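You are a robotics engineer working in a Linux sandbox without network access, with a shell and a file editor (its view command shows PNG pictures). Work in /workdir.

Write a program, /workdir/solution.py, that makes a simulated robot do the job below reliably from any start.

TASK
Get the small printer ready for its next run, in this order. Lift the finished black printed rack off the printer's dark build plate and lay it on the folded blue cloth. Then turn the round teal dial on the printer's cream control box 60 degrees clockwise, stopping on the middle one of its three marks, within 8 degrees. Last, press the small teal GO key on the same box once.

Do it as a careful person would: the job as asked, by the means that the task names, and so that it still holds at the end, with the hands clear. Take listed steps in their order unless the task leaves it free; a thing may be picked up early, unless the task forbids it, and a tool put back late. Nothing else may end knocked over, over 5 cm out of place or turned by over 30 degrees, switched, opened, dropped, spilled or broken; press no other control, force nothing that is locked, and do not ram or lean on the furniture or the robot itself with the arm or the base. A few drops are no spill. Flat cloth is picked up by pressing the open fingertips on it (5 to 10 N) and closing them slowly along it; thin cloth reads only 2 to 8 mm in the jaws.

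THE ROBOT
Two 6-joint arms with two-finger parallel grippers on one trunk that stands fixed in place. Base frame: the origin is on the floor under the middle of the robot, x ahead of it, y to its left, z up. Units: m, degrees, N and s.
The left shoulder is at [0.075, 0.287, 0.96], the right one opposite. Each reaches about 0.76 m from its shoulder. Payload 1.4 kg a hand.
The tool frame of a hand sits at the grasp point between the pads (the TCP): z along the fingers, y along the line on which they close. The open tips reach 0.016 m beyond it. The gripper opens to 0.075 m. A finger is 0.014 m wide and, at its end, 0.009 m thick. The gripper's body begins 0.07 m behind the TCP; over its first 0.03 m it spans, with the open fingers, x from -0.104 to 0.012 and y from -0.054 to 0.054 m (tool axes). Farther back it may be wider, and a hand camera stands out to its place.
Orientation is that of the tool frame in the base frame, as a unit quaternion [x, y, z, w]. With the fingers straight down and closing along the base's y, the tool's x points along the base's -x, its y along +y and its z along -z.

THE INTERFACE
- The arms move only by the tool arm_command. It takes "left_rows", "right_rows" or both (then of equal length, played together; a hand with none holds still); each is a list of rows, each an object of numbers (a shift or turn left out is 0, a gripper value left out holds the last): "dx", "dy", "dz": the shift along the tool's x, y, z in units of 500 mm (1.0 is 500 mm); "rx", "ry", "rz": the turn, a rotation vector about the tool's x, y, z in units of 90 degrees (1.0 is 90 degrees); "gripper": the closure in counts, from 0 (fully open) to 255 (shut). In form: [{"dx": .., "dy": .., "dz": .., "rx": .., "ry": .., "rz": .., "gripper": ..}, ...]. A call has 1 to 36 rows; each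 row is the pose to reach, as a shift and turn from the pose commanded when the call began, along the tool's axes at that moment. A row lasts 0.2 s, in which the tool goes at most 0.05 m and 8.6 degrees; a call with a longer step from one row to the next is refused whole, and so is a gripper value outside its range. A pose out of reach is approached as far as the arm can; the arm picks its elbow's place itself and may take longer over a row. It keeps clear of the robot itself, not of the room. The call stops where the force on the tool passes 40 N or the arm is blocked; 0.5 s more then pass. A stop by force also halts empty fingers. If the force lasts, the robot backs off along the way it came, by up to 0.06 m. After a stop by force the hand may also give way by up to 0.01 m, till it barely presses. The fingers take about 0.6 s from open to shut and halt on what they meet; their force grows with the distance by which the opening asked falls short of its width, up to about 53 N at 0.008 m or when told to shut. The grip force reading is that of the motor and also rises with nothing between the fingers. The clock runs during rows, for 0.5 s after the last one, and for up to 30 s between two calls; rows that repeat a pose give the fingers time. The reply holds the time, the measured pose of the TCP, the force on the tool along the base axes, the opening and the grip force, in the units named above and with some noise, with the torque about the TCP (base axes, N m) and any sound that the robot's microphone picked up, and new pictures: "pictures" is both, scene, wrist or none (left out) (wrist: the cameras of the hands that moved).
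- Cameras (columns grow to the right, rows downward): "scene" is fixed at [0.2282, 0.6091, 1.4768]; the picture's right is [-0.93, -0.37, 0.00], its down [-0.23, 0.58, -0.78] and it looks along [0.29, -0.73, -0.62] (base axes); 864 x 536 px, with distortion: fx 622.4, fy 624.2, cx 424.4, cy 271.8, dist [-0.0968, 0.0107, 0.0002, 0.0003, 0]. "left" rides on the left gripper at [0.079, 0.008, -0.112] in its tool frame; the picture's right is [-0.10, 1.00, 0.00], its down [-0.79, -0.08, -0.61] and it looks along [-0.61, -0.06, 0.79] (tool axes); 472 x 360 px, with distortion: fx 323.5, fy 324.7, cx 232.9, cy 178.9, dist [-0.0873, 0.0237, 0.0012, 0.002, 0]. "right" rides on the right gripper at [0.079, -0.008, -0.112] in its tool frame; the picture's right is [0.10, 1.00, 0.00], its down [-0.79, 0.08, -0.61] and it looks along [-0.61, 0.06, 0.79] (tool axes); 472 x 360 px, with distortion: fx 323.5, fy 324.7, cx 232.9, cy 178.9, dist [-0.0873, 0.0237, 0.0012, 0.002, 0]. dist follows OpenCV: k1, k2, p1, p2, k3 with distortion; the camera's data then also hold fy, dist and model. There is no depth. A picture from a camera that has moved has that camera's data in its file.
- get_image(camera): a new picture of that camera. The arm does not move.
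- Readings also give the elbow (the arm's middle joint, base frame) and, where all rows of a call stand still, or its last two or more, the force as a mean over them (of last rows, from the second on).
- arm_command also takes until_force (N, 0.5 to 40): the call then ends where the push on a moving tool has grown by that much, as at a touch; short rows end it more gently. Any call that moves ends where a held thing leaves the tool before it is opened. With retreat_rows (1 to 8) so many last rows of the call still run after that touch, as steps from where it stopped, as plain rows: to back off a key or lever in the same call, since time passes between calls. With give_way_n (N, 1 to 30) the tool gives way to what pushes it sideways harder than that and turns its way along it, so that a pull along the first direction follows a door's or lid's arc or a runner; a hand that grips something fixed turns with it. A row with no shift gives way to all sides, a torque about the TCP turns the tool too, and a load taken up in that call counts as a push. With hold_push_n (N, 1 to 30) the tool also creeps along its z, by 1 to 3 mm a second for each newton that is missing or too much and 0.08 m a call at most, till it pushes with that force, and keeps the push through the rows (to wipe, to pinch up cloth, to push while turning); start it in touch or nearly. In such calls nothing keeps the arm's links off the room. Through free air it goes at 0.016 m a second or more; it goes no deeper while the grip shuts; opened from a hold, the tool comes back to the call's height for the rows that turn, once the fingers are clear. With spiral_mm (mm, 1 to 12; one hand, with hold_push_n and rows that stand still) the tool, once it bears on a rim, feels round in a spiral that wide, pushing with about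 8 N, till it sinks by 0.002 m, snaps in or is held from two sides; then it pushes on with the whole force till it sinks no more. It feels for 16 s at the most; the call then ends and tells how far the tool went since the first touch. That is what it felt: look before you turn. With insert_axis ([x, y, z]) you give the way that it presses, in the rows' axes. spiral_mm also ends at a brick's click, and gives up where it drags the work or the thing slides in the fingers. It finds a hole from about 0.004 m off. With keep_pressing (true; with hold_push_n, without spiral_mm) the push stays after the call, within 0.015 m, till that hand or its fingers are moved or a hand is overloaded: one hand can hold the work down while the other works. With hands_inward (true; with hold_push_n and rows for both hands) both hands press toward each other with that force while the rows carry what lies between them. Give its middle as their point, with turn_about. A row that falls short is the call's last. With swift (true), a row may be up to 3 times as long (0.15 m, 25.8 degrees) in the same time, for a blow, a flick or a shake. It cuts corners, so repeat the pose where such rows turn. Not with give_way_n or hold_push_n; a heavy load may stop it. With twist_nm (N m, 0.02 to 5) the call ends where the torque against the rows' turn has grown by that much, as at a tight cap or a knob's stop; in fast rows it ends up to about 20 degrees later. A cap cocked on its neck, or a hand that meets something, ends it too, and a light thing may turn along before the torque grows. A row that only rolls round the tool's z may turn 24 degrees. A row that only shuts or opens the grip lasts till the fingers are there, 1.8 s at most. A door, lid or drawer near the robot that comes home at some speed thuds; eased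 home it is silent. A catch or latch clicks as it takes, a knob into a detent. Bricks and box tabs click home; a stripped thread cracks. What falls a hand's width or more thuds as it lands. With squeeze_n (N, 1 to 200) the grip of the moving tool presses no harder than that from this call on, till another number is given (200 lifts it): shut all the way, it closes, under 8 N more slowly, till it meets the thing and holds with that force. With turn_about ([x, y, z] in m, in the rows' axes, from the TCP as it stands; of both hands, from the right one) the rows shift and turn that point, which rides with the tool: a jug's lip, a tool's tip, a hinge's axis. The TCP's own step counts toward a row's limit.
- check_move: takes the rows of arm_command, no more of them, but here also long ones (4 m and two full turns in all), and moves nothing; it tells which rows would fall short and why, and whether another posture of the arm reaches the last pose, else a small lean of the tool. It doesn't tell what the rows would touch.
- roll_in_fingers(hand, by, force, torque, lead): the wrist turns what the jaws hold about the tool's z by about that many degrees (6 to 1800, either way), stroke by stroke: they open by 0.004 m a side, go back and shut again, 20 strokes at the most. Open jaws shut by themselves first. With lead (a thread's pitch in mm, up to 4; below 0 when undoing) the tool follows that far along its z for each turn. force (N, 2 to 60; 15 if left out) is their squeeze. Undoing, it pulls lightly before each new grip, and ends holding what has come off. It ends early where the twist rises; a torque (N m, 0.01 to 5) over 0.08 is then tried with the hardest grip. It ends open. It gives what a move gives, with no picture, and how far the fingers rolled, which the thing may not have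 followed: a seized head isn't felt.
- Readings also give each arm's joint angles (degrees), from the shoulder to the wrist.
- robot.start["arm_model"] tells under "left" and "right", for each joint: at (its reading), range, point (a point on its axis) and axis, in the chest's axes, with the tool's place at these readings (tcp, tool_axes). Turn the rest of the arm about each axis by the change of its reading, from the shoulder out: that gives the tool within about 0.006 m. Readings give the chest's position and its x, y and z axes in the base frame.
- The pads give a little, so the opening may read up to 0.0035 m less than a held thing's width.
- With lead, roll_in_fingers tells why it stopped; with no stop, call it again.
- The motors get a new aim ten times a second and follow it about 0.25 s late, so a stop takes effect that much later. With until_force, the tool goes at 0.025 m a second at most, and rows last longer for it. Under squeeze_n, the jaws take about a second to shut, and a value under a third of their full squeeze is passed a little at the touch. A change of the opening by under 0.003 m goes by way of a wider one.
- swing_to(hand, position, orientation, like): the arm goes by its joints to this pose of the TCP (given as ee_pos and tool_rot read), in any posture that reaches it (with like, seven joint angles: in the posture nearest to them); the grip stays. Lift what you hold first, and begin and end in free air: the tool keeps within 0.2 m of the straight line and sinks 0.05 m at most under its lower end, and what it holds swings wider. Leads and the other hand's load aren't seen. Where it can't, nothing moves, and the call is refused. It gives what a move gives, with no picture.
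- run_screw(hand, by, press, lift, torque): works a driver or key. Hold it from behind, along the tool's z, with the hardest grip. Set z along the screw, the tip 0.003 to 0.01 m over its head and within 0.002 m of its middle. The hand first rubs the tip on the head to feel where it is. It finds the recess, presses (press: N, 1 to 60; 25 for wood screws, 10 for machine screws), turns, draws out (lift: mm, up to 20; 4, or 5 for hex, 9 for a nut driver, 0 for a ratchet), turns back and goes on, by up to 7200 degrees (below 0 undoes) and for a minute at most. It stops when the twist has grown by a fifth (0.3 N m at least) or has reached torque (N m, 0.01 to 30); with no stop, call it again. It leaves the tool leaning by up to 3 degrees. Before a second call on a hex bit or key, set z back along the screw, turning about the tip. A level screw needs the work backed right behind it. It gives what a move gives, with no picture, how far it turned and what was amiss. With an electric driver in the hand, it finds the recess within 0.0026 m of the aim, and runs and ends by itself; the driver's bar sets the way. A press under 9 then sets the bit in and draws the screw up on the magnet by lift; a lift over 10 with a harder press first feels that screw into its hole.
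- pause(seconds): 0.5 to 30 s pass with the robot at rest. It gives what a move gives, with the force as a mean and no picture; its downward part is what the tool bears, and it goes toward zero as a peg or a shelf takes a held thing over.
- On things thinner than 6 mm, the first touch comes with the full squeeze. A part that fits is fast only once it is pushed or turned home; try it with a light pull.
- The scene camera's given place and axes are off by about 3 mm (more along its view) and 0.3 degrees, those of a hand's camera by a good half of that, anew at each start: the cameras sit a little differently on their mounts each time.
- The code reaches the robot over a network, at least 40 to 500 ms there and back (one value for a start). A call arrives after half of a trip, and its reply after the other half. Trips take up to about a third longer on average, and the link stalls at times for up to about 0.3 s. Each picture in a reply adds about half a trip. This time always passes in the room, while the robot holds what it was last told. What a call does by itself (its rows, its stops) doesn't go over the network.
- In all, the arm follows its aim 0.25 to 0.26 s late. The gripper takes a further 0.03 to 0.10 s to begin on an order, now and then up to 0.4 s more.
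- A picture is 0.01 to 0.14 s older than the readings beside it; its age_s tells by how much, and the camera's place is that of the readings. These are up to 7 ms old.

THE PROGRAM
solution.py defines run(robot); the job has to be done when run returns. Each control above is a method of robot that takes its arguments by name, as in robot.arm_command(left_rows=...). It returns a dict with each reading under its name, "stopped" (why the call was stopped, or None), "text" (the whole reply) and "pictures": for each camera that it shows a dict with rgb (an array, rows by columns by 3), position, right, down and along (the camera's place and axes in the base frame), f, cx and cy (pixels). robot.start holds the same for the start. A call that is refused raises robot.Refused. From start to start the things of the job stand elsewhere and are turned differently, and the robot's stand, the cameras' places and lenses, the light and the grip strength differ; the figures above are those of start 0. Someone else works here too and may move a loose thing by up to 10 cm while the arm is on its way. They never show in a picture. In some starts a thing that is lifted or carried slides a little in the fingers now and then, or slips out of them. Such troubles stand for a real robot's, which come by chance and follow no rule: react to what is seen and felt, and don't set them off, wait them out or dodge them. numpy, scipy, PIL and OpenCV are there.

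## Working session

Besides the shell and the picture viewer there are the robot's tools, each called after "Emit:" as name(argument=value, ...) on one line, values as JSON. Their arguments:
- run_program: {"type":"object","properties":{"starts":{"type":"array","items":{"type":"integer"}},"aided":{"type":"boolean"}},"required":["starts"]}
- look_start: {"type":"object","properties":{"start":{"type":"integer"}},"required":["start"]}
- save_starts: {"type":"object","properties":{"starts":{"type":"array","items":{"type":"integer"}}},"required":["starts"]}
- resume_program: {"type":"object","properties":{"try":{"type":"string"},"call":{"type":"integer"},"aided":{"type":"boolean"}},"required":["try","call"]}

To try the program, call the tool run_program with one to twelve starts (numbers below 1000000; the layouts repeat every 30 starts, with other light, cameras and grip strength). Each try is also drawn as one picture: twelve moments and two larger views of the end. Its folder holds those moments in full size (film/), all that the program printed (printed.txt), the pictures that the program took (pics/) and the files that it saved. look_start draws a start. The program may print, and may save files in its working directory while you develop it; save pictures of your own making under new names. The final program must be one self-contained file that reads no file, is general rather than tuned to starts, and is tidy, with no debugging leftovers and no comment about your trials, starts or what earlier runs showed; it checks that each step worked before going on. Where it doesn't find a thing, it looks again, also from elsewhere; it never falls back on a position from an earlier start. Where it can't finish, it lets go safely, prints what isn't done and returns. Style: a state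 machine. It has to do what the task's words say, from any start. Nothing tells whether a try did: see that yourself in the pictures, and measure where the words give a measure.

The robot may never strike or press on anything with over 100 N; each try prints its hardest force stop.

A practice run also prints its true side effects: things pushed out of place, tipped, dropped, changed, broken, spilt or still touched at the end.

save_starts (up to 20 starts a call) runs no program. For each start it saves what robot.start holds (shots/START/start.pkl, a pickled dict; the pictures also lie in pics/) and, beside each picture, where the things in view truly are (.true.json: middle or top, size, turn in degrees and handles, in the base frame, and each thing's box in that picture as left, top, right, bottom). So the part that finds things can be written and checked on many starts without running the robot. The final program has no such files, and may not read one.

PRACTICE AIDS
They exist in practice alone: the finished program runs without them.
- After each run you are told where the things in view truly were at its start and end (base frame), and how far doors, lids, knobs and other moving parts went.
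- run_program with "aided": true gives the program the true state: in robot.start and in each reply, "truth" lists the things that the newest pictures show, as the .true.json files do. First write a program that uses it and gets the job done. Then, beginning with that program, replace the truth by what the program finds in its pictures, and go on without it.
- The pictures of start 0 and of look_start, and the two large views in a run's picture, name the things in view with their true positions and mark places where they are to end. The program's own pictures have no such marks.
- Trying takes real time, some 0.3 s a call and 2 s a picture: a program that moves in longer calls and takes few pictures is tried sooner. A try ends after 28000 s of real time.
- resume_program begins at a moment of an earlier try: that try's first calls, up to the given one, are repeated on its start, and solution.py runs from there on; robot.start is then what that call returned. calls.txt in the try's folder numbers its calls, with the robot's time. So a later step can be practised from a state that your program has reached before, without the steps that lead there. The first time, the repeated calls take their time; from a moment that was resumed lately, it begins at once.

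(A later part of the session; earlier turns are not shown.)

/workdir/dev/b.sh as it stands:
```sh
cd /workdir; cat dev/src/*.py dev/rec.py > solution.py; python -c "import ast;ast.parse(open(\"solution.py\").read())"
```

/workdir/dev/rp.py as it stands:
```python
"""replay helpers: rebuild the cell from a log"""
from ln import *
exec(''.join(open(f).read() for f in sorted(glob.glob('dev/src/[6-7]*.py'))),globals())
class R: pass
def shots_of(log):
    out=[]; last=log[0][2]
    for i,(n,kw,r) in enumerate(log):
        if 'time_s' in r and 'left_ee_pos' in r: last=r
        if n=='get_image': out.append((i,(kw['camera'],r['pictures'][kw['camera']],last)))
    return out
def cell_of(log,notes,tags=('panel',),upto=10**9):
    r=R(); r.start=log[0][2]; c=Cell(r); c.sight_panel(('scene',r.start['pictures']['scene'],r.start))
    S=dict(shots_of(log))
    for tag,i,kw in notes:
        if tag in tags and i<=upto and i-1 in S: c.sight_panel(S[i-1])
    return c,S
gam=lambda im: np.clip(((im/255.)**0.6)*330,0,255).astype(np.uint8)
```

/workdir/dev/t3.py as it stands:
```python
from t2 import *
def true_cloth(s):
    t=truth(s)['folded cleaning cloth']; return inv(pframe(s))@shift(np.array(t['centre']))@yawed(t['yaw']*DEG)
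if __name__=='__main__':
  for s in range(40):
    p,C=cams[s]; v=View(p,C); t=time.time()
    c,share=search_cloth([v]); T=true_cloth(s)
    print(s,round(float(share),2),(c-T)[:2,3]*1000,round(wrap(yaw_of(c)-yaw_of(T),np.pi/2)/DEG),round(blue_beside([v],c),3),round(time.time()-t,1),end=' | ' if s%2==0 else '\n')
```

```bash
cd /workdir; cat dev/src/60* dev/src/70* 
```

```text
# ---------------------------------------------------------------- moving

class Arm:
    """One arm: where it is, where it has room, and its motions. Poses are true ones, in the printer's frame."""
    ROW_SHIFT, ROW_TURN = 0.04, 7 * DEG
    MOST_TRIM = np.r_[[4 * DEG] * 3, 0.018, 0.018, 0.022]
    CLOSE = np.r_[[1.2 * DEG] * 3, 0.0012, 0.0012, 0.003]
    BEARING = 0.014         # an order this far below the tool is more than the joints' friction explains

    def __init__(self, cell, hand):
        self.cell, self.hand = cell, hand
        self.order = tool_pose(cell.reply, hand)    # the commanded pose, as the motors would read it
        self.trim = np.zeros(6)                     # what the order adds to the aim, as the soft joints lag
        self.load = None                            # the held rack, in the tool's frame

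    # Where it is.

    def joints(self, reply=None):
        reading = tool_pose(reply or self.cell.reply, self.hand)
        return inverse(inv(self.cell.survey.read_root[self.hand]) @ reading) + self.cell.survey.arm(self.hand)[1]

    def tool(self):
        return self.cell.survey.tool(self.hand, tool_pose(self.cell.reply, self.hand))

    def opening(self, reply=None):
        return (reply or self.cell.reply)[self.hand + "_opening"]

    def balls(self, reply=None):
        return arm_balls(self.cell.survey.arm(self.hand)[0], self.joints(reply), self.opening(reply))

    # Where it has room.

    def solve(self, tools):
        """Joint values for these tool poses, and how far each is from the joints' limits."""
        root, offsets, _ = self.cell.survey.arm(self.hand)
        q = inverse(inv(root) @ tools)
        return q, np.where(q[..., 2] > 0, joint_room(q - offsets), -1)

    def place_of(self, q):
        return self.cell.survey.arm(self.hand)[0] @ forward(q)

    def clearance(self, q, opening=None, touching=False):
        """Distance of the arm and its load from the room and from the other arm.

        At a touch, the rack and the other arm do not count, and the fingertips only where they would sink in.
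        """
        centres, radii = arm_balls(self.cell.survey.arm(self.hand)[0], q, self.opening() if opening is None else opening)
        if touching:
            gaps = box_gaps(centres, self.cell.obstacles(rack=False)) - radii
            return np.where(gaps[..., :FINGERTIP_BALLS].min(-1) > -0.0025, gaps[..., FINGERTIP_BALLS:].min(-1), -1)
        if self.load is not None:
            centres = np.concatenate([centres, apply(self.place_of(q) @ self.load, RACK_BALLS)], -2)
            radii = np.r_[radii, np.full(len(RACK_BALLS), RACK_HEIGHT / 2)]
        gaps = box_gaps(centres, self.cell.obstacles())
        for centre, radius in zip(*self.cell.partner(self).balls()):
            gaps = np.minimum(gaps, np.linalg.norm(centres - centre, axis=-1) - radius - 0.02)
        return (gaps - radii).min(-1)

    def _route(self, start, goal, vias, joints_of, room):
        """Joint values along a free way of up to three straight legs, or None.

        The legs are straight in some coordinates that joints_of turns into joint values. Close to its
        ends, the way needs no more room than there is at them.
        """
        ends = joints_of(np.array([start, goal]))
        end_gaps = self.clearance(ends)

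        def passable(starts, stops):
            q = joints_of(np.linspace(starts, stops, 25, axis=-2))
            wanted = (end_gaps - 0.003 + 0.05 * np.linalg.norm(q[..., None, :] - ends, axis=-1)).min(-1)
            inside = joint_room(q) > min(joint_room(ends).min(), 5 * DEG) - DEG
            return (inside & (self.clearance(q) >= np.minimum(wanted, room))).all(-1)

        def way(*corners):
            return joints_of(np.vstack([np.linspace(a, b, 60) for a, b in zip(corners, corners[1:])]))

        if passable(start, goal):
            return way(start, goal)
        vias = vias[joint_room(joints_of(vias)) > 6 * DEG]
        vias = vias[self.clearance(joints_of(vias)) > room]
        vias = vias[np.argsort(np.linalg.norm(joints_of(vias)[:, None] - ends, axis=-1).sum(1))]
        firsts, lasts = [], []
        for batch in np.array_split(vias, len(vias) // 20 + 1) if len(vias) else []:
            out, back = passable(start, batch), passable(batch, goal)
            if (out & back).any():
                return way(start, batch[out & back][0], goal)
            firsts, lasts = firsts + list(batch[out]), lasts + list(batch[back])
        for first in firsts[:10] if lasts else []:
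            free = passable(first, np.array(lasts[:20]))
            if free.any():
                return way(start, first, lasts[free.argmax()], goal)
        return None

    def route(self, goal, room):
        """A free way to these joint values, or None."""
        start, random = self.joints(), np.random.default_rng(0)
        vias = start + (goal - start) * random.random((600, 1))
        vias = vias + random.normal(size=(600, 6)) * random.uniform(5, 45, (600, 1)) * DEG
        return self._route(start, goal, vias, lambda q: q, room)

    def level_route(self, target, room, passage_yaws=None):
        """A free way to a tool pose on which the load stays level and over the desk, or None.

        With passage_yaws, it leads past behind the control box with the load turned one of these ways.
        """
        here, random = self.tool() @ self.load, np.random.default_rng(0)
        heading = yawed(yaw_of(here))
        start, goal = to_vector(np.array([here, target @ self.load]) @ inv(heading))
        if passage_yaws is None:
            vias = start + (goal - start) * random.random((300, 1))
            vias = (vias + random.normal(size=(300, 6)) * (0, 0, 0.3, 0.04, 0.04, 0.03)) * (0, 0, 1, 1, 1, 1)
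        else:
            vias = to_vector(shift(PASSAGE[:, None]) @ yawed(passage_yaws) @ inv(heading)).reshape(-1, 6)

        def joints_of(v):
            q = self.solve(from_vector(v) @ heading @ inv(self.load))[0]
            over_box = (v[..., 3:4] < PASSAGE[0, 0] - 0.002) & (v[..., 4:5] > PASSAGE[0, 1]) & (v[..., 4:5] < PASSAGE[1, 1])
            return q if passage_yaws is None else np.where(over_box, np.nan, q)

        return self._route(start, goal, vias[vias[:, 3] > DESK_EDGE_X + 0.07], joints_of, room)

    # Its motions.

    def _order_for(self, tools):
        root, offsets, _ = self.cell.survey.arm(self.hand)
        local = inv(root) @ tools
        q = inverse(local)
        return self.cell.survey.read_root[self.hand] @ forward(q - offsets) @ inv(forward(q)) @ local

    def _trimmed(self, orders):
        return pose(turn(self.trim[:3])[:3, :3] @ orders[..., :3, :3], orders[..., :3, 3] + self.trim[3:])

    def send(self, orders, grip=None):
        """One call through these commanded poses; a stop raises Trouble."""
        steps = to_vector(inv(self.order) @ orders) / np.repeat([90 * DEG, 0.5], 3)
        rows = [dict(zip(("rx", "ry", "rz", "dx", "dy", "dz"), map(float, step))) for step in steps]
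        if grip is not None:
            rows = [dict(row, gripper=grip) for row in rows]
        reply = self.cell.take(self.cell.robot.arm_command(**{self.hand + "_rows": rows}))
        self.order = orders[-1]
        if reply["stopped"]:
            self.order, self.trim = tool_pose(reply, self.hand), np.zeros(6)
            raise Trouble(f"the {self.hand} arm was stopped: {reply['stopped']}")

    def follow(self, tools, pace=1.0):
        """Pass through closely spaced tool poses, starting and stopping softly."""
        orders = self._trimmed(self._order_for(tools))
        lead = to_vector(inv(orders[0]) @ self.order)
        orders = orders @ from_vector(np.linspace(1, 0, len(orders))[:, None] * lead)
        steps = to_vector(inv(orders[:-1]) @ orders[1:])
        cost = np.maximum(np.linalg.norm(steps[:, :3], axis=1) / self.ROW_TURN,
                          np.linalg.norm(steps[:, 3:], axis=1) / self.ROW_SHIFT)
        spent = np.r_[0, np.cumsum(cost + 1e-9)] / pace
        speeds = np.ones(int(spent[-1]) + 3)
        speeds[[1, -2]], speeds[[0, -1]] = 0.7, 0.3
        marks = np.interp(np.cumsum(speeds) / speeds.sum() * spent[-1], spent, np.arange(len(orders)))
        index = np.minimum(marks.astype(int), len(steps) - 1)
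        rows = orders[index] @ from_vector(steps[index] * (marks - index)[:, None])
        for part in np.array_split(rows, len(rows) // 25 + 1):
            self.send(part)

    def travel(self, goal, room=0.035):
        """Go to these joint values by a free way; a load is carried slowly."""
        for wanted in (room, room / 2):
            way = self.route(goal, wanted)
            if way is not None:
                self.trim = np.zeros(6)
                return self.follow(self.place_of(way), 1.0 if self.load is None else 0.5)
        raise Trouble(f"the {self.hand} arm has no free way")

    def carry(self, target):
        """Bring the load to a tool pose: level and behind the control box, as far as that can be done."""
        for room, passage_yaws in ((0.007, LENGTHWISE), (0.007, ANY_YAW), (0.025, None)):
            way = self.level_route(target, room, passage_yaws)
            if way is not None:
                self.trim = np.zeros(6)
                return self.follow(self.place_of(way), 0.5)
        self.travel(self.solve(target)[0], 0.025)

    def glide(self, target, pace):
        """Go straight to a tool pose."""
        self.follow(between(self.tool(), target, np.linspace(0, 1, 30)), pace)

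    def miss(self, target):
        """The turn and the shift, along the base's axes, that still lead to a tool pose."""
        wanted, reading = self._order_for(target), tool_pose(self.cell.reply, self.hand)
        return np.r_[to_vector(wanted @ inv(reading))[:3], wanted[:3, 3] - reading[:3, 3]]

    def bearing(self):
        """How far the order lies below the tool: a measure of how hard it bears on something."""
        return tool_pose(self.cell.reply, self.hand)[2, 3] - self.order[2, 3]

    def settle(self, target):
        """In free air: add to the order until the tool is at the target."""
        for _ in range(6):
            miss = self.miss(target)
            if (abs(miss) < self.CLOSE).all():
                break
            self.trim = np.clip(self.trim + miss, -self.MOST_TRIM, self.MOST_TRIM)
            self.send(between(self.order, self._trimmed(self._order_for(target)), np.array([0.5, 1])))

    def line_up(self, target):
        self.glide(target, pace=0.3)
        self.settle(target)

    def land(self, target):
        """Sink to the target or onto what is in the way, bearing on it lightly. Returns the height that is left."""
        self.glide(above(target, 0.003), pace=0.2)
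        for _ in range(5):
            height, bearing = -self.miss(target)[5], self.bearing()
            if height < 0.001 or bearing > self.BEARING:
                break
            step = min(height + 0.002, self.BEARING + 0.003 - bearing)
            self.trim[5] -= step
            self.send(above(self.order, -step * np.array([0.5, 1])))
        return -self.miss(target)[5]

    def relax(self):
        """Stop bearing on what is held or touched, so that the hand does not spring when it lets go."""
        self.trim = np.zeros(6)
        self.send(between(self.order, tool_pose(self.cell.reply, self.hand), np.array([0.5, 1])))

    def grip(self, opening):
        self.send(np.array([self.order] * 2), round(255 * (1 - opening / FULL_OPENING)))


class Cell:
    """The robot, its newest readings and what is known of the room."""

    def __init__(self, robot):
        self.robot, self.reply = robot, robot.start
        self.survey = Survey(robot.start)
        self.arms = {hand: Arm(self, hand) for hand in HANDS}
        self.rack = self.cloth = None       # their poses, while they are known to lie somewhere
        self.clicks = 0                     # heard so far

    def take(self, reply):
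        self.reply = reply
        self.clicks += str(reply.get("heard")).count("click")
        return reply

    def wait(self):
        self.take(self.robot.pause(seconds=0.5))

    def partner(self, arm):
        return next(other for other in self.arms.values() if other is not arm)

    def obstacles(self, rack=True):
        base = self.survey.base()
        boxes = [(base, low, high) for low, high in TRUNK] + (FURNITURE if self.survey.sightings else UNSEEN_ROOM)
        if self.cloth is not None:
            boxes.append(cloth_box(self.cloth))
        if rack and self.rack is not None:
            boxes.append((self.rack, RACK_BOX.min(0), RACK_BOX.max(0)))
        return boxes

    def shoot(self, *cameras):
        """New pictures with the arms at rest, each as (camera, picture, readings)."""
        self.wait()
        return [(name, self.robot.get_image(camera=name)["pictures"][name], self.reply) for name in cameras]

    def view(self, shot):
        name, picture, reply = shot
        view = View(picture, self.survey.camera(name, picture_pose(picture)))
        for hand, arm in self.arms.items():
            if hand == name:
                for solid in hand_solids(arm.opening(reply)):
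                    view.hide_solid(apply(inv(self.survey.arm(hand)[2]), solid))
            else:
                centres, radii = arm.balls(reply)
                view.hide_balls(centres, radii + 0.008)
        return view

    def sight_panel(self, shot):
        """Look for the panel in a picture and take it into the survey. Returns the view, placed by the panel, or None."""
        view = self.view(shot)
        for place in aim_at_panel(view) + [view.place] if self.survey.sightings else search_panel(view):
            fit = fit_panel(view, place)
            if fit:
                self.survey.add(shot[0], picture_pose(shot[1]), *fit)
                view.place = fit[0]
                return view
        return None

    def viewpoints(self, arm, target, near, far, lowest=40 * DEG, room=0.04):
        """Joint values at which the hand's camera has a clear look at the target, and the camera's bearings from it."""
        random, count = np.random.default_rng(len(self.survey.sightings)), 6000
        down = np.arcsin(random.uniform(np.sin(lowest), 1, count))
        axes = yawed(random.uniform(0, 2 * np.pi, count)) @ turn(np.outer(down + np.pi / 2, Y))
        eyes = target - axes[:, :3, 2] * random.uniform(near, far, (count, 1))
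        cameras = shift(eyes) @ axes @ yawed(random.uniform(0, 2 * np.pi, count)) @ turn(-14 * DEG * X)
        q, joints_room = arm.solve(cameras @ inv(self.survey.arm(arm.hand)[2]))
        q, eyes = q[joints_room > 7 * DEG], eyes[joints_room > 7 * DEG]
        sight_lines = eyes[:, None] + (target - eyes[:, None]) * np.linspace(0, 0.8, 9)[:, None]
        hidden = box_gaps(sight_lines, FURNITURE).min(1, initial=1) < 0.015 if self.survey.sightings else False
        good = (arm.clearance(q) > room) & ~np.asarray(hidden)
        return q[good], unit(eyes[good] - target)


# ---------------------------------------------------------------- choosing how to take hold

HOVER = 0.05            # every touch is made in a straight line from this far above
DIAL_OPENING = 0.050


def leaning(heading, pitch, spot):
    """Tool poses that lean about the closing line, with the fingertips on z = 0 and a spot of the tool over the origin."""
    tools = turn(np.outer(np.pi / 2 + pitch, Y))
    ahead = (tools[:, 0, :3] * spot).sum(1)
    height = TIP_REACH * np.sin(pitch) + TIP_HALF_WIDTH * abs(np.cos(pitch))
    return yawed(heading) @ shift(np.c_[-ahead, 0 * ahead, height]) @ tools


def backed_off(tools, distance):
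    """Tool poses raised as steeply as can be done without a shift along the closing line."""
    line = tools[..., :3, 1]
    return shift(distance * unit(Z - line * line[..., 2:])) @ tools


def ease(arm, touches, opening, approach=HOVER):
    """How well an arm gets to these touches and to where it approaches them from: 1 is at ease, 0 just barely."""
    q, room = arm.solve(np.stack([touches, backed_off(touches, approach)]))
    score = np.minimum(room.min(0) / (12 * DEG), 1)
    gaps = arm.clearance(q[:, score > 0], opening, touching=True)
    score[score > 0] = np.minimum(score[score > 0], (gaps.min(0, initial=1) - 0.004) / 0.014)
    return score


def plan_laying(arm, grips, cloth):
    """For each grip (the tool in the rack's frame): how well the rack can be laid on the cloth, and its pose there."""
    yaw, back = grid(np.arange(0, 360, 7.5) * DEG, (0, -0.015, 0.015))
    racks = cloth @ yawed(yaw) @ shift(np.outer(back, X))
    score = ease(arm, racks @ grips[:, None], RACK_WIDTH)
    score = np.where(score > 0, score + 0.5 - 20 * abs(back) + 0.05 * abs(np.sin(2 * yaw)), -1)
    return score.max(1), racks[score.argmax(1)]


def passes_box(arm, grips):
    """For each grip: whether the rack can be carried past behind the control box."""
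    racks = shift(PASSAGE[:, None]) @ yawed(LENGTHWISE)
    return ease(arm, racks @ grips[:, None, None], RACK_WIDTH, 0).max(2).min(1) > 0.65


def upright(rack):
    """The hand takes a rack that lies on its back as it would take an upright one in its place."""
    return rack if rack[2, 2] > 0 else rack @ UPTURN


def rack_grips(skews):
    """Grips across the rack's width (the tool in the rack's frame), each with a merit.

    The arms reach the rack only with the hand leaning along it. A skewed grip takes it by one end
    and lets the closing fingers turn it straight.
    """
    side, skew, back, pitch = grid((0, np.pi), skews, np.arange(0, 0.081, 0.008), np.arange(15, 111, 3) * DEG)
    spots = yawed(side) @ shift(-np.outer(back, X)) @ yawed(skew)
    ahead, across, _ = np.moveaxis(apply(inv(spots), RACK_TOP_EDGES[0][::3]), -1, 0)
    tip = TIP_REACH * np.cos(pitch) + TIP_HALF_WIDTH * np.sin(pitch)
    heel = tip - 2 * TIP_HALF_WIDTH * np.sin(pitch) - RACK_HEIGHT / np.tan(np.minimum(pitch, 45 * DEG))

    def span(margin):
        inside = (ahead < tip[:, None] + margin) & (ahead > heel[:, None] - margin)
        return np.where(inside, across, 1).min(1), np.where(inside, across, -1).max(1)

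    (low, high), (sure_low, sure_high) = span(0.004), span(-0.008)
    fits = (high - low < FULL_OPENING - 0.006) & (sure_high - sure_low > RACK_WIDTH - 0.007)
    grips = spots @ shift(np.outer((low + high) / 2, Y)) @ leaning(0 * side, pitch, np.zeros(3))
    merit = 0.1 * np.sin(pitch) - 0.3 * (back / 0.06) ** 2 - 60 * np.maximum(high - low - RACK_WIDTH, 0) - abs(skew)
    return grips[fits], merit[fits]


def straightened(grip):
    """A grip as it is once the fingers have turned the rack straight and centred it."""
    skew = wrap(np.arctan2(-grip[0, 1], grip[1, 1]), np.pi)
    return pose(yawed(-skew)[:3, :3] @ grip[:3, :3], grip[:3, 3] * (1, 0, 1))


def plan_pick(arm, rack, cloth):
    """The best grip on the lying rack that also lets it be laid on the cloth, with a score (below 0: none)."""
    best = -1, None
    for skews in ([0], np.r_[-24:0:4, 4:25:4] * DEG):
        grips, merit = rack_grips(skews)
        score = ease(arm, rack @ grips, FULL_OPENING)
        tried = [k for k in np.argsort(-(score + merit)) if score[k] > 0][:150]
        if tried and best[0] < 2:
            held = np.array([straightened(grip) for grip in grips[tried]])
            laying = plan_laying(arm, held, cloth)[0]
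            total = np.minimum(score[tried], laying - 0.55) + merit[tried] + 1.3 + 0.4 * passes_box(arm, held)
            total = np.where(laying > 0, total, -1)
            best = max(best, (total.max(), grips[tried][total.argmax()]), key=lambda plan: plan[0])
    return best


def on_dial(tools, angle):
    """Tool poses turned about the dial's axis."""
    return PANEL @ yawed(angle) @ inv(PANEL) @ tools


def plan_dial(arm, stroke):
    """The best grip on the dial for turning it by that angle, with a score (below 0: none)."""
    heading, pitch = grid(np.arange(0, 360, 6) * DEG, np.arange(35, 116, 5) * DEG)
    grips = PANEL @ shift(-0.001 * Z) @ leaning(heading, pitch, 0.011 * Z)
    score = ease(arm, on_dial(grips, np.linspace(0, stroke, 4)[:, None]), DIAL_OPENING).min(0)
    off_keys = abs(np.sin(heading + stroke / 2))
    score = np.where(score > 0, score + np.sin(pitch) + 0.1 * off_keys, -1)
    return score.max(), grips[score.argmax()]


def plan_key(arm):
    """The best pose of the shut fingers on the GO key, with a score (below 0: none); leaning fingers skid."""
    heading, pitch = grid(np.arange(0, 360, 6) * DEG, np.arange(35, 116, 5) * DEG)
    lowest_edge = np.outer(np.clip(np.cos(pitch) / 0.25, -1, 1), TIP_HALF_WIDTH * X) + TIP_REACH * Z
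    touches = PANEL @ shift(GO_KEY) @ leaning(heading, pitch, lowest_edge)
    score = ease(arm, touches, 0)
    score = np.where(score > 0, score + 6 * (np.sin(pitch) - 0.5) + 0.1 * abs(np.sin(heading)), -1)
    return score.max(), touches[score.argmax()]
```

```bash
cd /workdir; cat dev/src/80* 
```

```text
# ---------------------------------------------------------------- the job

class Job:
    """The state machine: each state does one step, checks it and returns the state that follows."""
    STEPS = ("lay the rack on the cloth", "turn the dial to its middle mark", "press GO")
    MOST_VISITS = 10            # of any one state
    PANEL_SIGHTINGS = 4         # with a hand's camera, before that hand touches anything
    ON_CLOTH = 0.035            # how far the rack may end from the middle of the cloth

    def __init__(self, robot):
        self.cell = Cell(robot)
        self.arm = self.cell.arms["right"]      # the arm at work; the other one is parked
        self.steps_done = 0
        self.rack_hint = np.array([0.06, -0.21, PLATE_Z])   # where to look for the rack first
        self.dropped_at = None                  # the rack's pose when it last slipped out
        self.doubted = None                     # a pose of the rack that a check has called into question
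        self.taken_at = None                    # the tool's pose when it took the rack
        self.before_go = None                   # clicks heard and the display's text before the first stroke on GO

    def run(self):
        state, visits = self.find_printer, Counter()
        while state:
            visits[state] += 1
            if visits[state] > self.MOST_VISITS:
                state = self.give_up
            try:
                state = state()
            except (Trouble, self.cell.robot.Refused) as trouble:
                print(f"{state.__name__}: {trouble}")
                note('trouble', text=str(trouble))
                state = None if state == self.give_up else self.recover
        undone = self.STEPS[self.steps_done:]
        print("Not done: " + "; ".join(undone) if undone else "The printer is ready.")

    def next_step(self):
        if not self.cell.survey.sightings:
            return self.find_printer
        return (self.find_things, self.turn_dial, self.press_go, self.clear_away)[self.steps_done]

    # Looking.

    def look_at(self, target, earlier, near, far, **options):
        """A hand picture of the target: from above, or from a place unlike the earlier ones, to which it is added."""
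        q, bearings = self.cell.viewpoints(self.arm, target, near, far, **options)
        if not len(q):
            q, bearings = self.cell.viewpoints(self.arm, target, near, far + 0.15, lowest=25 * DEG)
        if not len(q):
            raise Trouble("there is no place to look from")
        places = np.c_[q, 4 * bearings]
        novelty = np.min([np.linalg.norm(places - other, axis=1) for other in earlier], 0) if earlier else 8 * bearings[:, 2]
        best = np.argmax(novelty - 0.5 * np.linalg.norm(q - self.arm.joints(), axis=1))
        earlier.append(places[best])
        self.arm.travel(q[best])
        return self.cell.shoot(self.arm.hand)[0]

    def panel_views(self, most):
        """Views of the control panel from ever new places."""
        earlier = []
        for _ in range(most):
            view = self.cell.sight_panel(self.look_at(apply(PANEL, (0.025, -0.012, 0)), earlier, 0.20, 0.28))
            note('panel', ok=view is not None)
            if view:
                yield view

    def read_panel(self, read, most):
        """What a function reads off the first view of the panel in which it can, or None."""
        return next((value for value in map(read, self.panel_views(most)) if value is not None), None)

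    def locate_cloth(self):
        cell, earlier = self.cell, []
        shots = cell.shoot("scene")
        for y in (0.23, 0.23, 0.33, 0.13, None):
            evidence = cloth_evidence([cell.view(shot) for shot in shots])
            cloth = search_cloth(evidence)
            match = cloth_match(evidence, cloth)
            note('cloth', cloth=cloth, match=match)
            if match > (0.72 if len(shots) < 3 else 0.35):
                cell.cloth = cloth
                return
            if y is not None:
                shots.append(self.look_at(cloth[:3, 3] if match > 0.15 else np.array([0, y, DESK_Z]), earlier, 0.28, 0.38))
        raise Trouble("the cloth is not to be seen")

    def likeliest_rack(self, views, guesses=()):
        """The rack's pose by these pictures, and how well it fits them."""
        cloth, dropped = self.cell.cloth, self.dropped_at is not None
        fits = [refine_rack(views, rack) for rack in [*guesses, *search_rack(views, shift(PLATE_Z * Z), PLATE)]]
        if dropped or max(fit for _, fit in fits) < 0.55:
            racks = search_rack(views, shift(DESK_Z * Z), (DESK_EDGE_X, 0.16, -0.1, 0.5))
            racks += search_rack(views, cloth, (-0.08, 0.08, -0.08, 0.08))
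            if dropped and len(views) > 1:
                racks += search_fallen_rack(views, self.dropped_at, SUPPORTS + [cloth_box(cloth)])
            fits += [refine_rack(views, rack) for rack in racks]
        note('racks', fits=sorted(fits, key=lambda fit: -fit[1])[:2])
        return max(fits, key=lambda fit: fit[1] + 0.05 * lies_level(fit[0]))

    def locate_rack(self):
        """Look from several places until the pictures agree on the rack."""
        cell, earlier = self.cell, []
        views = [cell.view(shot) for shot in cell.shoot("scene")]
        rack, fit = self.likeliest_rack(views)
        for _ in range(6):
            before, target = rack, rack[:3, 3] if fit > 0.5 else self.rack_hint
            views = views[-2:] + [cell.view(self.look_at(target, earlier, 0.22, 0.32))]
            rack, fit = self.likeliest_rack(views, [before])
            if fit > 0.5 and len(earlier) > 1 and apart(rack, before) < 0.008:
                cell.rack, self.rack_hint = rack, rack[:3, 3]
                return
        raise Trouble("the rack is not to be seen")

    def rack_has_moved(self):
        rack = self.cell.rack
        if self.doubted is not None and apart(rack, self.doubted) < 0.01:
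            return False
        scene, close_up = (self.cell.view(shot) for shot in self.cell.shoot("scene", self.arm.hand))
        here, (best, there) = refine_rack([scene], rack)[1], self.likeliest_rack([scene], [rack])
        note('hover', rack=rack, here=here, best=best, there=there, own=refine_rack([close_up], rack)[1])
        if apart(best, rack) > 0.015 and there > max(here + 0.1, 0.5):
            return True
        return here < 0.3 and refine_rack([close_up], rack)[1] < 0.45

    def cloth_has_moved(self):
        """Whether the cloth lies elsewhere than thought; if so, its pose is set right."""
        cell = self.cell
        evidence = cloth_evidence([cell.view(shot) for shot in cell.shoot("scene", self.arm.hand)])
        best = search_cloth(evidence)
        here, there = cloth_match(evidence, cell.cloth), cloth_match(evidence, best)
        note('overcloth', here=here, best=best, there=there, opening=self.arm.opening())
        if there < here + 0.08:
            return False
        cell.cloth = best
        return True

    def rack_is_on_cloth(self):
        place = apply(inv(self.cell.cloth), self.cell.rack[:3, 3])
        return np.hypot(*place[:2]) < self.ON_CLOTH and abs(place[2]) < 0.03

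    # Choosing the arm.

    def park(self, arm):
        """Fold an arm up beside the robot."""
        side = 1 if arm.hand == "left" else -1
        q = np.array([[side * azimuth, -15, 95, 70, 0, 0] for azimuth in (45, 30, 60, 15, 75)]) * DEG
        goal = q[np.minimum(arm.clearance(q), 0.06).argmax()]
        if abs(goal - arm.joints()).max() > 10 * DEG:
            arm.travel(goal)

    def work_with(self, arm):
        """Park the other arm and calibrate this one on the panel."""
        self.park(self.cell.partner(arm))
        self.arm = arm
        views = self.panel_views(3 * self.PANEL_SIGHTINGS)
        while self.cell.survey.count(arm.hand) < self.PANEL_SIGHTINGS:
            if next(views, None) is None:
                raise Trouble(f"the {arm.hand} camera does not make out the control panel")

    def ablest(self, plan):
        """The arm for which a plan scores best; the one at work keeps the job unless the other is much better."""
        scores = {arm: plan(arm)[0] for arm in self.cell.arms.values()}
        if max(scores.values()) <= 0:
            raise Trouble("it is out of reach of both arms")
        return max(scores, key=lambda arm: scores[arm] + 0.5 * (arm is self.arm and scores[arm] > 0))

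    def planned(self, plan):
        """Put the ablest arm to work and return its touch."""
        while self.ablest(plan) is not self.arm:
            self.work_with(self.cell.partner(self.arm))
        return plan(self.arm)[1]

    # Touching.

    def hover(self, touch):
        target = backed_off(touch, HOVER)
        if self.arm.load is None:
            self.arm.travel(self.arm.solve(target)[0])
        else:
            self.arm.carry(target)
        self.arm.settle(target)

    def line_up(self, touch):
        """From the hover down to just above the thing."""
        self.arm.line_up(backed_off(touch, 0.03))

    def rise(self, height=HOVER):
        """Lift the hand; a held rack that reaches in under the gantry is drawn out as well."""
        arm = self.arm
        target = backed_off(arm.tool(), height)
        if arm.load is not None:
            target = shift(min(0.195 - apply(target @ arm.load, RACK_BOX)[:, 0].max(), 0) * X) @ target
        arm.trim = np.zeros(6)
        arm.glide(target, pace=0.3)

    def holding_rack(self):
        return self.arm.load is not None and 0.05 < self.arm.opening() < 0.071

    def set_down(self, touch):
        """From the hover: lower the rack until it bears, and let it go."""
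        arm = self.arm
        self.line_up(touch)
        height = arm.land(above(touch, -0.003))
        note('down', height=height, opening=arm.opening())
        if not self.holding_rack():
            raise Trouble("the rack has slipped out")
        arm.grip(FULL_OPENING)
        self.cell.rack, arm.load = touch @ arm.load, None
        self.rack_hint = self.cell.rack[:3, 3]
        self.rise()

    def put_back(self):
        self.hover(self.taken_at)
        self.set_down(self.taken_at)

    def let_go(self):
        """Open the hand and lift it clear."""
        arm = self.arm
        if arm.load is not None:
            self.dropped_at, arm.load = arm.tool() @ arm.load, None
            self.rack_hint = self.dropped_at[:3, 3] * (1, 1, 0) + PANEL[:3, 3]
        if arm.opening() > 0.01:
            arm.grip(min(arm.opening() + 0.02, FULL_OPENING))
        if arm.clearance(arm.joints()) < 0.025:
            self.rise()
        arm.grip(FULL_OPENING)

    def stroke_key(self, touch):
        """Bear on the key in small steps until it clicks: a quick or a hard stroke makes it bounce."""
        cell, arm = self.cell, self.arm
        clicks = cell.clicks
        arm.grip(0)
        self.hover(touch)
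        self.line_up(touch)
        arm.line_up(above(touch, 0.008))
        while cell.clicks == clicks and arm.bearing() < 0.03 and arm.miss(touch)[5] < 0.008:
            arm.send(above(arm.order, np.array([-0.003, -0.006])))
        note('press', bearing=arm.bearing(), tool=arm.tool(), touch=touch)
        self.rise()
        arm.grip(FULL_OPENING)

    # The states.

    def find_printer(self):
        cell = self.cell
        if cell.sight_panel(cell.shoot("scene")[0]):
            return self.find_things
        for arm in cell.arms.values():
            self.park(cell.partner(arm))
            self.arm, earlier = arm, []
            for y in (0, 0.12, -0.12, 0.25, -0.25):
                shot = self.look_at(np.array([0.53, y, 0.8]), earlier, 0.3, 0.42, room=0.02)
                if cell.sight_panel(shot) or cell.sight_panel(cell.shoot("scene")[0]):
                    return self.find_things
        raise Trouble("the control panel is not to be seen")

    def find_things(self):
        cell = self.cell
        self.work_with(self.arm)
        self.locate_cloth()
        self.locate_rack()
        if self.rack_is_on_cloth():
            return self.check_rack
        arm = self.ablest(lambda arm: plan_pick(arm, upright(cell.rack), cell.cloth))
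        if arm is not self.arm:
            self.work_with(arm)
            return self.find_things
        return self.pick_rack

    def pick_rack(self):
        cell, arm = self.cell, self.arm
        rack = upright(cell.rack)
        touch = rack @ plan_pick(arm, rack, cell.cloth)[1]
        arm.grip(FULL_OPENING)
        self.hover(touch)
        self.line_up(touch)
        if self.rack_has_moved():
            self.doubted = cell.rack
            raise Trouble("the rack is no longer where it was")
        height = arm.land(above(touch, 0.002))
        note('down', height=height)
        if height > 0.009:
            raise Trouble("the fingers did not get down beside the rack")
        arm.grip(0)
        note('shut', opening=arm.opening(), tool=arm.tool(), touch=touch, grip=inv(rack) @ touch)
        self.taken_at = arm.tool()
        arm.load, cell.rack = inv(straightened(inv(rack) @ self.taken_at)), None
        if not self.holding_rack():
            raise Trouble("the fingers did not close on the rack")
        self.rise()
        return self.lay_rack

    def lay_rack(self):
        arm = self.arm
        if not self.holding_rack():
            raise Trouble("the rack has slipped out")
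        scores, racks = plan_laying(arm, inv(arm.load)[None], self.cell.cloth)
        if scores[0] <= 0:
            self.put_back()
            raise Trouble("the cloth is out of reach with this grip")
        touch = racks[0] @ inv(arm.load)
        self.hover(touch)
        if self.cloth_has_moved():
            return self.lay_rack
        self.set_down(touch)
        return self.check_rack

    def check_rack(self):
        cell = self.cell
        views = [cell.view(self.look_at(cell.rack[:3, 3], [], 0.25, 0.35)), cell.view(cell.shoot("scene")[0])]
        cell.cloth = search_cloth(cloth_evidence(views))
        options = [cell.rack, cell.rack @ UPTURN, *search_rack(views, cell.cloth, (-0.05, 0.05, -0.05, 0.05))]
        rack, fit = max((refine_rack(views, rack) for rack in options), key=lambda fit: fit[1])
        note('laid', fit=fit, rack=rack, cloth=cell.cloth)
        if fit > 0.5:
            cell.rack = rack
        if fit <= 0.5 or not self.rack_is_on_cloth():
            raise Trouble("the rack does not lie on the middle of the cloth")
        self.steps_done = 1
        return self.turn_dial

    def turn_dial(self):
        angle = self.read_panel(pointer_angle, 6)
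        note('pointer', angle=angle)
        if angle is None:
            raise Trouble("the dial's pointer is not to be seen")
        stroke = DIAL_MIDDLE_MARK - angle
        if abs(stroke) < 3 * DEG:
            self.steps_done = 2
            return self.press_go
        touch, arm = self.planned(lambda arm: plan_dial(arm, stroke)), self.arm
        arm.grip(DIAL_OPENING)
        self.hover(touch)
        self.line_up(touch)
        height = arm.land(touch)
        note('down', height=height)
        if height > 0.007:
            raise Trouble("the fingers did not get down beside the dial")
        arm.grip(0)
        note('shut', opening=arm.opening(), tool=arm.tool(), touch=touch)
        if abs(arm.opening() - 2 * DIAL_RADIUS) > 0.006:
            raise Trouble("the fingers did not close on the dial")
        arm.follow(on_dial(touch, np.linspace(0, stroke, 40)), pace=0.5)
        arm.relax()
        arm.grip(2 * DIAL_RADIUS + 0.01)
        self.rise()
        arm.grip(FULL_OPENING)
        return self.turn_dial

    def press_go(self):
        """Stroke the key unless its click or a new text on the display shows that it has been pressed."""
        cell = self.cell
        touch = self.planned(plan_key)
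        if self.before_go is None:
            self.before_go = cell.clicks, self.read_panel(display_text, 3)
        else:
            clicks, text = self.before_go
            now = self.read_panel(display_text, 3)
            changed = text is not None and now is not None and text @ now < 0.65
            note('display', same=None if text is None or now is None else text @ now, clicks=cell.clicks - clicks)
            if changed or cell.clicks > clicks:
                self.steps_done = 3
                return self.clear_away
        self.stroke_key(touch)
        return self.press_go

    def clear_away(self):
        self.park(self.arm)

    def recover(self):
        """Get the hand free and take up the open step again."""
        self.cell.wait()
        if self.holding_rack():
            self.rise(0.03)
            return self.lay_rack
        self.let_go()
        return self.next_step()

    def give_up(self):
        if self.holding_rack():
            self.put_back()
        self.let_go()
        self.park(self.arm)


def run(robot):
    Job(robot).run()
```

```bash
cd /workdir; sh dev/b.sh; cat dev/t7.py; echo ------; cat dev/t11.py; echo -----; cat dev/inj_data.py; echo ----; cat dev/ln.py; ls runs | tail -5
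```

```text
from t4 import *
import warnings
def place(c,a,q,opening):
    r=dict(c.reply); T=c.survey.read_root[a.hand]@forward(q)
    r[a.hand+'_ee_pos']=T[:3,3]; r[a.hand+'_tool_rot']=Rotation.from_matrix(T[:3,:3]).as_quat(); r[a.hand+'_opening']=opening; c.reply=r
if __name__=='__main__':
  for s in range(30):
    c=mkcell(s); t=time.time()
    place(c,c.arms['left'],np.array([45,-15,95,70,0,0])*DEG,0.075); place(c,c.arms['right'],np.array([-45,-15,95,70,0,0])*DEG,0.075)
    a=c.arms['right']; sc,g=plan_pick(a,c.rack,c.cloth)
    if sc<0: print(s,'none'); continue
    g2=straightened(g); l,rk=plan_laying(a,g2[None],c.cloth); r0=c.rack
    place(c,a,a.solve(above(c.rack@g,0.03))[0],0.062); a.load=inv(g2); c.rack=None
    t=time.time(); w=a.level_route(above(rk[0]@g2,HOVER),0.012,True)
    out=f'{s:2d} sc{sc:.2f} rack({r0[0,3]*1000:.0f},{r0[1,3]*1000:.0f},{yaw_of(r0)/DEG:.0f}) p{np.degrees(np.arcsin(-g[2,2])):3.0f} x{g[0,3]*1000:4.0f} lay({rk[0][0,3]*1000:.0f},{rk[0][1,3]*1000:.0f},{yaw_of(rk[0])/DEG:.0f})'
    if w is None: out+=' NO WAY'
    else:
        R_=a.place_of(w)@a.load; out+=' '+' '.join(f'({R_[k,0,3]*1000:.0f},{R_[k,1,3]*1000:.0f},{yaw_of(R_[k])/DEG:.0f})' for k in range(60,len(w),60))+f' room {joint_room(w).min()/DEG:.0f} gap {a.clearance(w).min()*1000:.0f}'
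    g=plan_dial(a,-60*DEG)[1]; g=inv(PANEL)@g; print(out,"dial h%.0f p%.0f"%(np.degrees(np.arctan2(-g[0,1],g[1,1])),np.degrees(np.arcsin(-g[2,2]))),round(time.time()-t,1))
------
from rp import *
def state_at_carry(run):
    log,notes=load(run); i0,kw=[(i,kw) for tag,i,kw in notes if tag=='shut'][0]
    c,S=cell_of(log,notes,upto=i0); c.cloth=[k['cloth'] for tag,i,k in notes if tag=='cloth' and i<i0][-1]
    c.reply=log[i0][2]; hand='right' if c.reply['right_grasp_force']>20 else 'left'; a=c.arms[hand]
    rack=[k['rack'] for tag,i,k in notes if tag=='hover' and i<=i0][-1]
    a.load=inv(straightened(inv(rack)@kw['tool'])); return c,a
if __name__=='__main__':
  for run in sys.argv[1:]:
    c,a=state_at_carry(run); sc,racks=plan_laying(a,inv(a.load)[None],c.cloth); target=above(racks[0]@inv(a.load),HOVER)
    w=a.level_route(target,0.012,True)
    g=inv(a.load); print(run,'grip',P(g),'pitch %.0f'%np.degrees(np.arcsin(-g[2,2])),'lay',P(racks[0]),'way',None if w is None else len(w))
    if w is None:
      for p in PASSAGE:
        yaws=np.arange(-180,180,15)*DEG; q,room=a.solve(shift(p)@yawed(yaws)@g); gap=a.clearance(q)
        print('  ',' '.join(f'{y/DEG:.0f}:{r/DEG:.0f}/{d*1000:.0f}' for y,r,d in zip(yaws,room,gap) if r>-0.5))
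-----


# ---- dev: let go of the rack on the way, then take pictures
_DROPS = [-0.085, -0.07, -0.05, -0.025, 0.0, 0.025, 0.04, 0.055, 0.07, 0.085, 0.10, 0.115]
import os as _os
def _drop_y():
    f = "/tmp/inj_counter"
    try:
        k = int(open(f).read())
    except Exception:
        k = None
    if k is None:
        return None
    open(f, "w").write(str(k + 1))
    return _DROPS[k % len(_DROPS)]
class _Stop(Exception): pass
_follow = Arm.follow
_S = dict(done=False)
def _follow2(self, tools, pace=1.0):
    if self.load is not None and not _S['done']:
        ys = (tools @ self.load)[:, 1, 3]
        if ys.max() > _S['y'] and ys[0] < _S['y']:
            _S['done'] = True
            _follow(self, tools[:np.argmax(ys > _S['y'])], pace)
            note('inject', y=_S['y'], rack=self.tool() @ self.load)
            print('inject', _S['y'], np.round((self.tool() @ self.load)[:3, 3] * 1000), round(yaw_of(self.tool() @ self.load) / DEG))
            self.grip(0.070)
            self.cell.wait()
            raise _Stop()
    _follow(self, tools, pace)
Arm.follow = _follow2
def run(robot):
    seed = int(abs(robot.start['right_ee_pos'][0]) * 1e4 + abs(robot.start['left_ee_pos'][1]) * 1e4)
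    _S['done'] = False
    _S['y'] = _DROPS[seed % len(_DROPS)]
    job = Job(robot)
    try:
        job.run()
    except _Stop:
        cell, arm = job.cell, job.arm
        target = (arm.tool() @ arm.load)[:3, 3] * (1, 1, 0) + (0, 0, 0.80)
        job.let_go()
        eyes = []
        for k in range(5):
            q = cell.viewpoints(arm, target, 0.22, 0.32)
            if not len(q): q = cell.viewpoints(arm, target, 0.22, 0.47, lowest=25 * DEG)
            e = unit((arm.place_of(q) @ cell.survey.arm(arm.hand)[2])[:, :3, 3] - target)
            nov = np.min([np.linalg.norm(e - o, axis=1) for o in eyes], 0) if eyes else e[:, 2]
            b = np.argmax(8 * nov - 0.5 * np.linalg.norm(q - arm.joints(), axis=1))
            eyes.append(e[b])
            try:
                arm.travel(q[b])
            except Trouble as t:
                print(t); continue
            cell.shoot(arm.hand); note('look')
            if k in (0, 4): cell.shoot('scene'); note('look')
----
from lg import *
np.set_printoptions(precision=1,suppress=True,linewidth=220)
def P(T): return f'({T[0,3]*1000:.0f},{T[1,3]*1000:.0f},{T[2,3]*1000:.0f};{yaw_of(T)/DEG:.1f})'
def show(v):
    if isinstance(v,np.ndarray) and v.shape==(4,4): return P(v)
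    if isinstance(v,(list,tuple)): return '['+' '.join(show(x) for x in v)+']'
    if isinstance(v,(float,np.floating)): return f'{v:.3f}'
    return str(v)
if __name__=='__main__':
  for run in sys.argv[1:]:
    log,notes=load(run); print('==',run)
    for tag,i,kw in notes:
        r=next(l[2] for l in log[i-1::-1] if 'time_s' in l[2]); extra=''
        if 'touch' in kw:
            d=kw.pop('tool'); t=kw.pop('touch'); extra=f"off {(d-t)[:3,3]*1000} F {r['left_wrist_force']} {r['right_wrist_force']}"
        print(i,r['time_s'],tag,' '.join(f'{k}={show(v)}' for k,v in kw.items()),extra)
    for i,(n,kw,r) in enumerate(log):
        if r.get('stopped') or any(w in r.get('text','').lower() for w in ('sound','click','beep','heard','thud')) and i: print(i,n,r.get('stopped'),[l for l in r['text'].split('\n') if any(w in l.lower() for w in ('sound','click','beep','heard','thud'))])
029_start26
029_start29
029_start30
029_start36
029_start8
```

```bash
cd /workdir; cat dev/t4.py; echo ----; cat dev/rp.py; echo ---; cat dev/lg.py; sed -i 's/a.level_route(above(rk\[0\]@g2,HOVER),0.012,True)/a.level_route(backed_off(rk[0]@g2,HOVER),0.007,LENGTHWISE)/; s/a.solve(above(c.rack@g,0.03))/a.solve(above(c.rack@g,0.05))/' dev/t7.py; time python dev/t7.py
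```

```text
import sys,glob; sys.path.insert(0,'dev')
from t3 import *
exec(''.join(open(f).read() for f in sorted(glob.glob('dev/src/[6-7]*.py'))),globals())
class R: pass
def mkcell(s):
    r=R(); r.start=start(s); c=Cell(r); c.survey.rough=pframe(s); c.survey.sightings=[('x',)]
    c.rack=true_rack(s); T=true_cloth(s); T[2,3]=CLOTH_Z; c.cloth=T; return c
if __name__=='__main__':
  for s in range(30):
    c=mkcell(s); out=f'{s:2d}'; t=time.time()
    for h in HANDS:
        a=c.arms[h]; sc,g=plan_pick(a,c.rack,c.cloth); out+=f' | {h[0]} {sc:5.2f}'
        if sc>0:
            l,rk=plan_laying(a,g[None],c.cloth); q0=a.solve(above(c.rack@g))[0]; q1=a.solve(above(rk[0]@g))[0]
            way=a.place_of(np.linspace(q0,q1,20))@inv(g)
            out+=f' p{np.degrees(np.arcsin(-g[2,2])):3.0f} x{g[0,3]*1000:4.0f} bend{a.solve(c.rack@g)[0][2]/DEG:3.0f} lay{l[0]:5.2f} yaw{yaw_of(rk[0])/DEG:5.0f} tilt{np.degrees(np.arccos(way[:,2,2].min())):3.0f}'
        else: out+=' '*43
        sd,g=plan_dial(a,-60*DEG); sk,k=plan_key(a)
        pit=lambda g: np.degrees(np.arccos(np.clip((inv(PANEL)@g)[2,2]*-1,-1,1)))
        out+=f' d{sd:5.2f}/{pit(g):2.0f} k{sk:5.2f}/{pit(k):2.0f}'
    print(out,round(time.time()-t,1))
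----
"""replay helpers: rebuild the cell from a log"""
from ln import *
exec(''.join(open(f).read() for f in sorted(glob.glob('dev/src/[6-7]*.py'))),globals())
class R: pass
def shots_of(log):
    out=[]; last=log[0][2]
    for i,(n,kw,r) in enumerate(log):
        if 'time_s' in r and 'left_ee_pos' in r: last=r
        if n=='get_image': out.append((i,(kw['camera'],r['pictures'][kw['camera']],last)))
    return out
def cell_of(log,notes,tags=('panel',),upto=10**9):
    r=R(); r.start=log[0][2]; c=Cell(r); c.sight_panel(('scene',r.start['pictures']['scene'],r.start))
    S=dict(shots_of(log))
    for tag,i,kw in notes:
        if tag in tags and i<=upto and i-1 in S: c.sight_panel(S[i-1])
    return c,S
gam=lambda im: np.clip(((im/255.)**0.6)*330,0,255).astype(np.uint8)
---
import sys; sys.path.insert(0,'dev')
from t1 import *
import pickle
def load(run): return pickle.load(open(f'/workdir/runs/{run}/log.pkl','rb'))
def orders(log,hand):
    st=log[0][2]; sv=Survey(st); R=inv(sv.read_root[hand]); o=tool_pose(st,hand); out=[]
    for i,(name,kw,r) in enumerate(log):
        rows=kw.get(hand+'_rows')
        path=None
        if rows:
            path=o@from_vector(np.array([[w.get(k,0) for k in ('rx','ry','rz','dx','dy','dz')] for w in rows])*np.repeat([90*DEG,0.5],3))
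            o=path[-1]
            if r['stopped']: o=tool_pose(r,hand)
        if hand+'_ee_pos' in r: out.append((i,name,inverse(R@o),inverse(R@tool_pose(r,hand)),None if path is None else inverse(R@path),r))
    return out
if __name__=='__main__':
    np.set_printoptions(precision=2,suppress=True,linewidth=200,formatter={'float':lambda v:f'{v:6.2f}'})
    log,notes=load(sys.argv[1]); prev=None
    for i,name,qo,qm,path,r in orders(log,sys.argv[2]):
        if prev is not None: print(i,name[:5],'dord',(qo-prev[0])/DEG,'dmeas',(qm-prev[1])/DEG,'lag',(qo-qm)/DEG,r['time_s'])
        prev=qo,qm
 0 sc2.60 rack(72,-188,-0) p 21 x -40 lay(-7,158,-14) NO WAY dial h-42 p75 0.6
 1 sc2.69 rack(71,-187,-0) p 30 x -24 lay(16,292,16) NO WAY dial h90 p90 0.8
 2 sc2.65 rack(72,-188,-0) p 21 x -32 lay(17,281,16) NO WAY dial h-60 p80 0.9
 3 sc2.72 rack(72,-187,-0) p 36 x -16 lay(20,280,21) NO WAY dial h96 p90 0.9
 4 sc2.69 rack(72,-188,-0) p 21 x -24 lay(-13,223,34) NO WAY dial h-60 p80 0.8
 5 sc1.72 rack(14,-182,-83) p 27 x -79 lay(-14,229,2) NO WAY dial h-42 p75 0.7
 6 sc1.99 rack(9,-173,87) p 27 x  72 lay(-27,198,-144) NO WAY dial h-60 p80 0.9
 7 sc2.60 rack(72,-188,-0) p 21 x -40 lay(-35,147,-48) NO WAY dial h-42 p75 0.7
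 8 sc2.61 rack(23,-192,94) p 33 x  40 lay(-10,190,166) NO WAY dial h-60 p80 0.9
 9 sc2.70 rack(72,-187,-0) p 30 x -24 lay(-1,271,1) NO WAY dial h90 p90 0.8
10 sc2.76 rack(71,-187,-0) p 36 x   0 lay(4,185,-10) NO WAY dial h90 p90 0.9
11 sc2.66 rack(71,-187,-0) p 27 x -24 lay(17,219,-6) NO WAY dial h-48 p80 0.7
12 sc2.69 rack(72,-188,-0) p 21 x -24 lay(-25,197,-8) NO WAY dial h-60 p80 0.9
13 sc2.74 rack(16,-204,-88) p 30 x  -8 lay(-21,185,26) NO WAY dial h-60 p80 0.9
14 sc2.60 rack(73,-187,-0) p 21 x -40 lay(-1,250,10) NO WAY dial h-42 p75 0.7
15 sc2.39 rack(72,-187,-0) p 18 x -64 lay(-30,291,43) NO WAY dial h-24 p70 0.5
16 sc1.97 rack(9,-196,96) p 24 x  72 lay(-9,286,-172) NO WAY dial h-42 p75 0.8
17 sc2.29 rack(8,-258,87) p 30 x  56 lay(-30,162,-160) NO WAY dial h90 p90 1.0
18 sc2.70 rack(72,-187,-0) p 30 x -24 lay(-35,156,35) NO WAY dial h90 p90 0.8
19 sc2.65 rack(56,-312,174) p 21 x  24 lay(-24,229,-152) NO WAY dial h138 p80 0.7
20 sc2.70 rack(71,-187,-0) p 27 x -24 lay(-11,173,-35) NO WAY dial h-48 p80 0.8
21 sc2.70 rack(72,-187,-0) p 33 x -24 lay(21,153,13) NO WAY dial h-60 p80 0.8
22 sc2.70 rack(72,-187,-0) p 30 x -24 lay(-10,144,24) NO WAY dial h90 p90 0.9
23 sc2.76 rack(72,-188,-0) p 42 x  -8 lay(-10,288,72) NO WAY dial h96 p90 1.0
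24 sc2.70 rack(71,-187,-0) p 27 x -24 lay(3,322,19) NO WAY dial h-48 p80 0.8
25 sc2.58 rack(6,-238,-81) p 27 x -40 lay(-2,165,3) NO WAY dial h90 p90 1.0
26 sc2.76 rack(2,-176,97) p 39 x   8 lay(11,214,-153) NO WAY dial h-60 p80 1.0
27 sc2.66 rack(72,-188,-0) p 21 x -24 lay(12,315,11) NO WAY dial h-60 p80 0.7
28 sc2.08 rack(108,-305,4) p 27 x -56 lay(-15,175,40) NO WAY dial h54 p55 0.4
29 sc2.75 rack(72,-187,-0) p 33 x  -8 lay(-6,225,-8) NO WAY dial h96 p90 0.8
real	1m34.741s
user	1m20.856s
sys	0m7.216s
```

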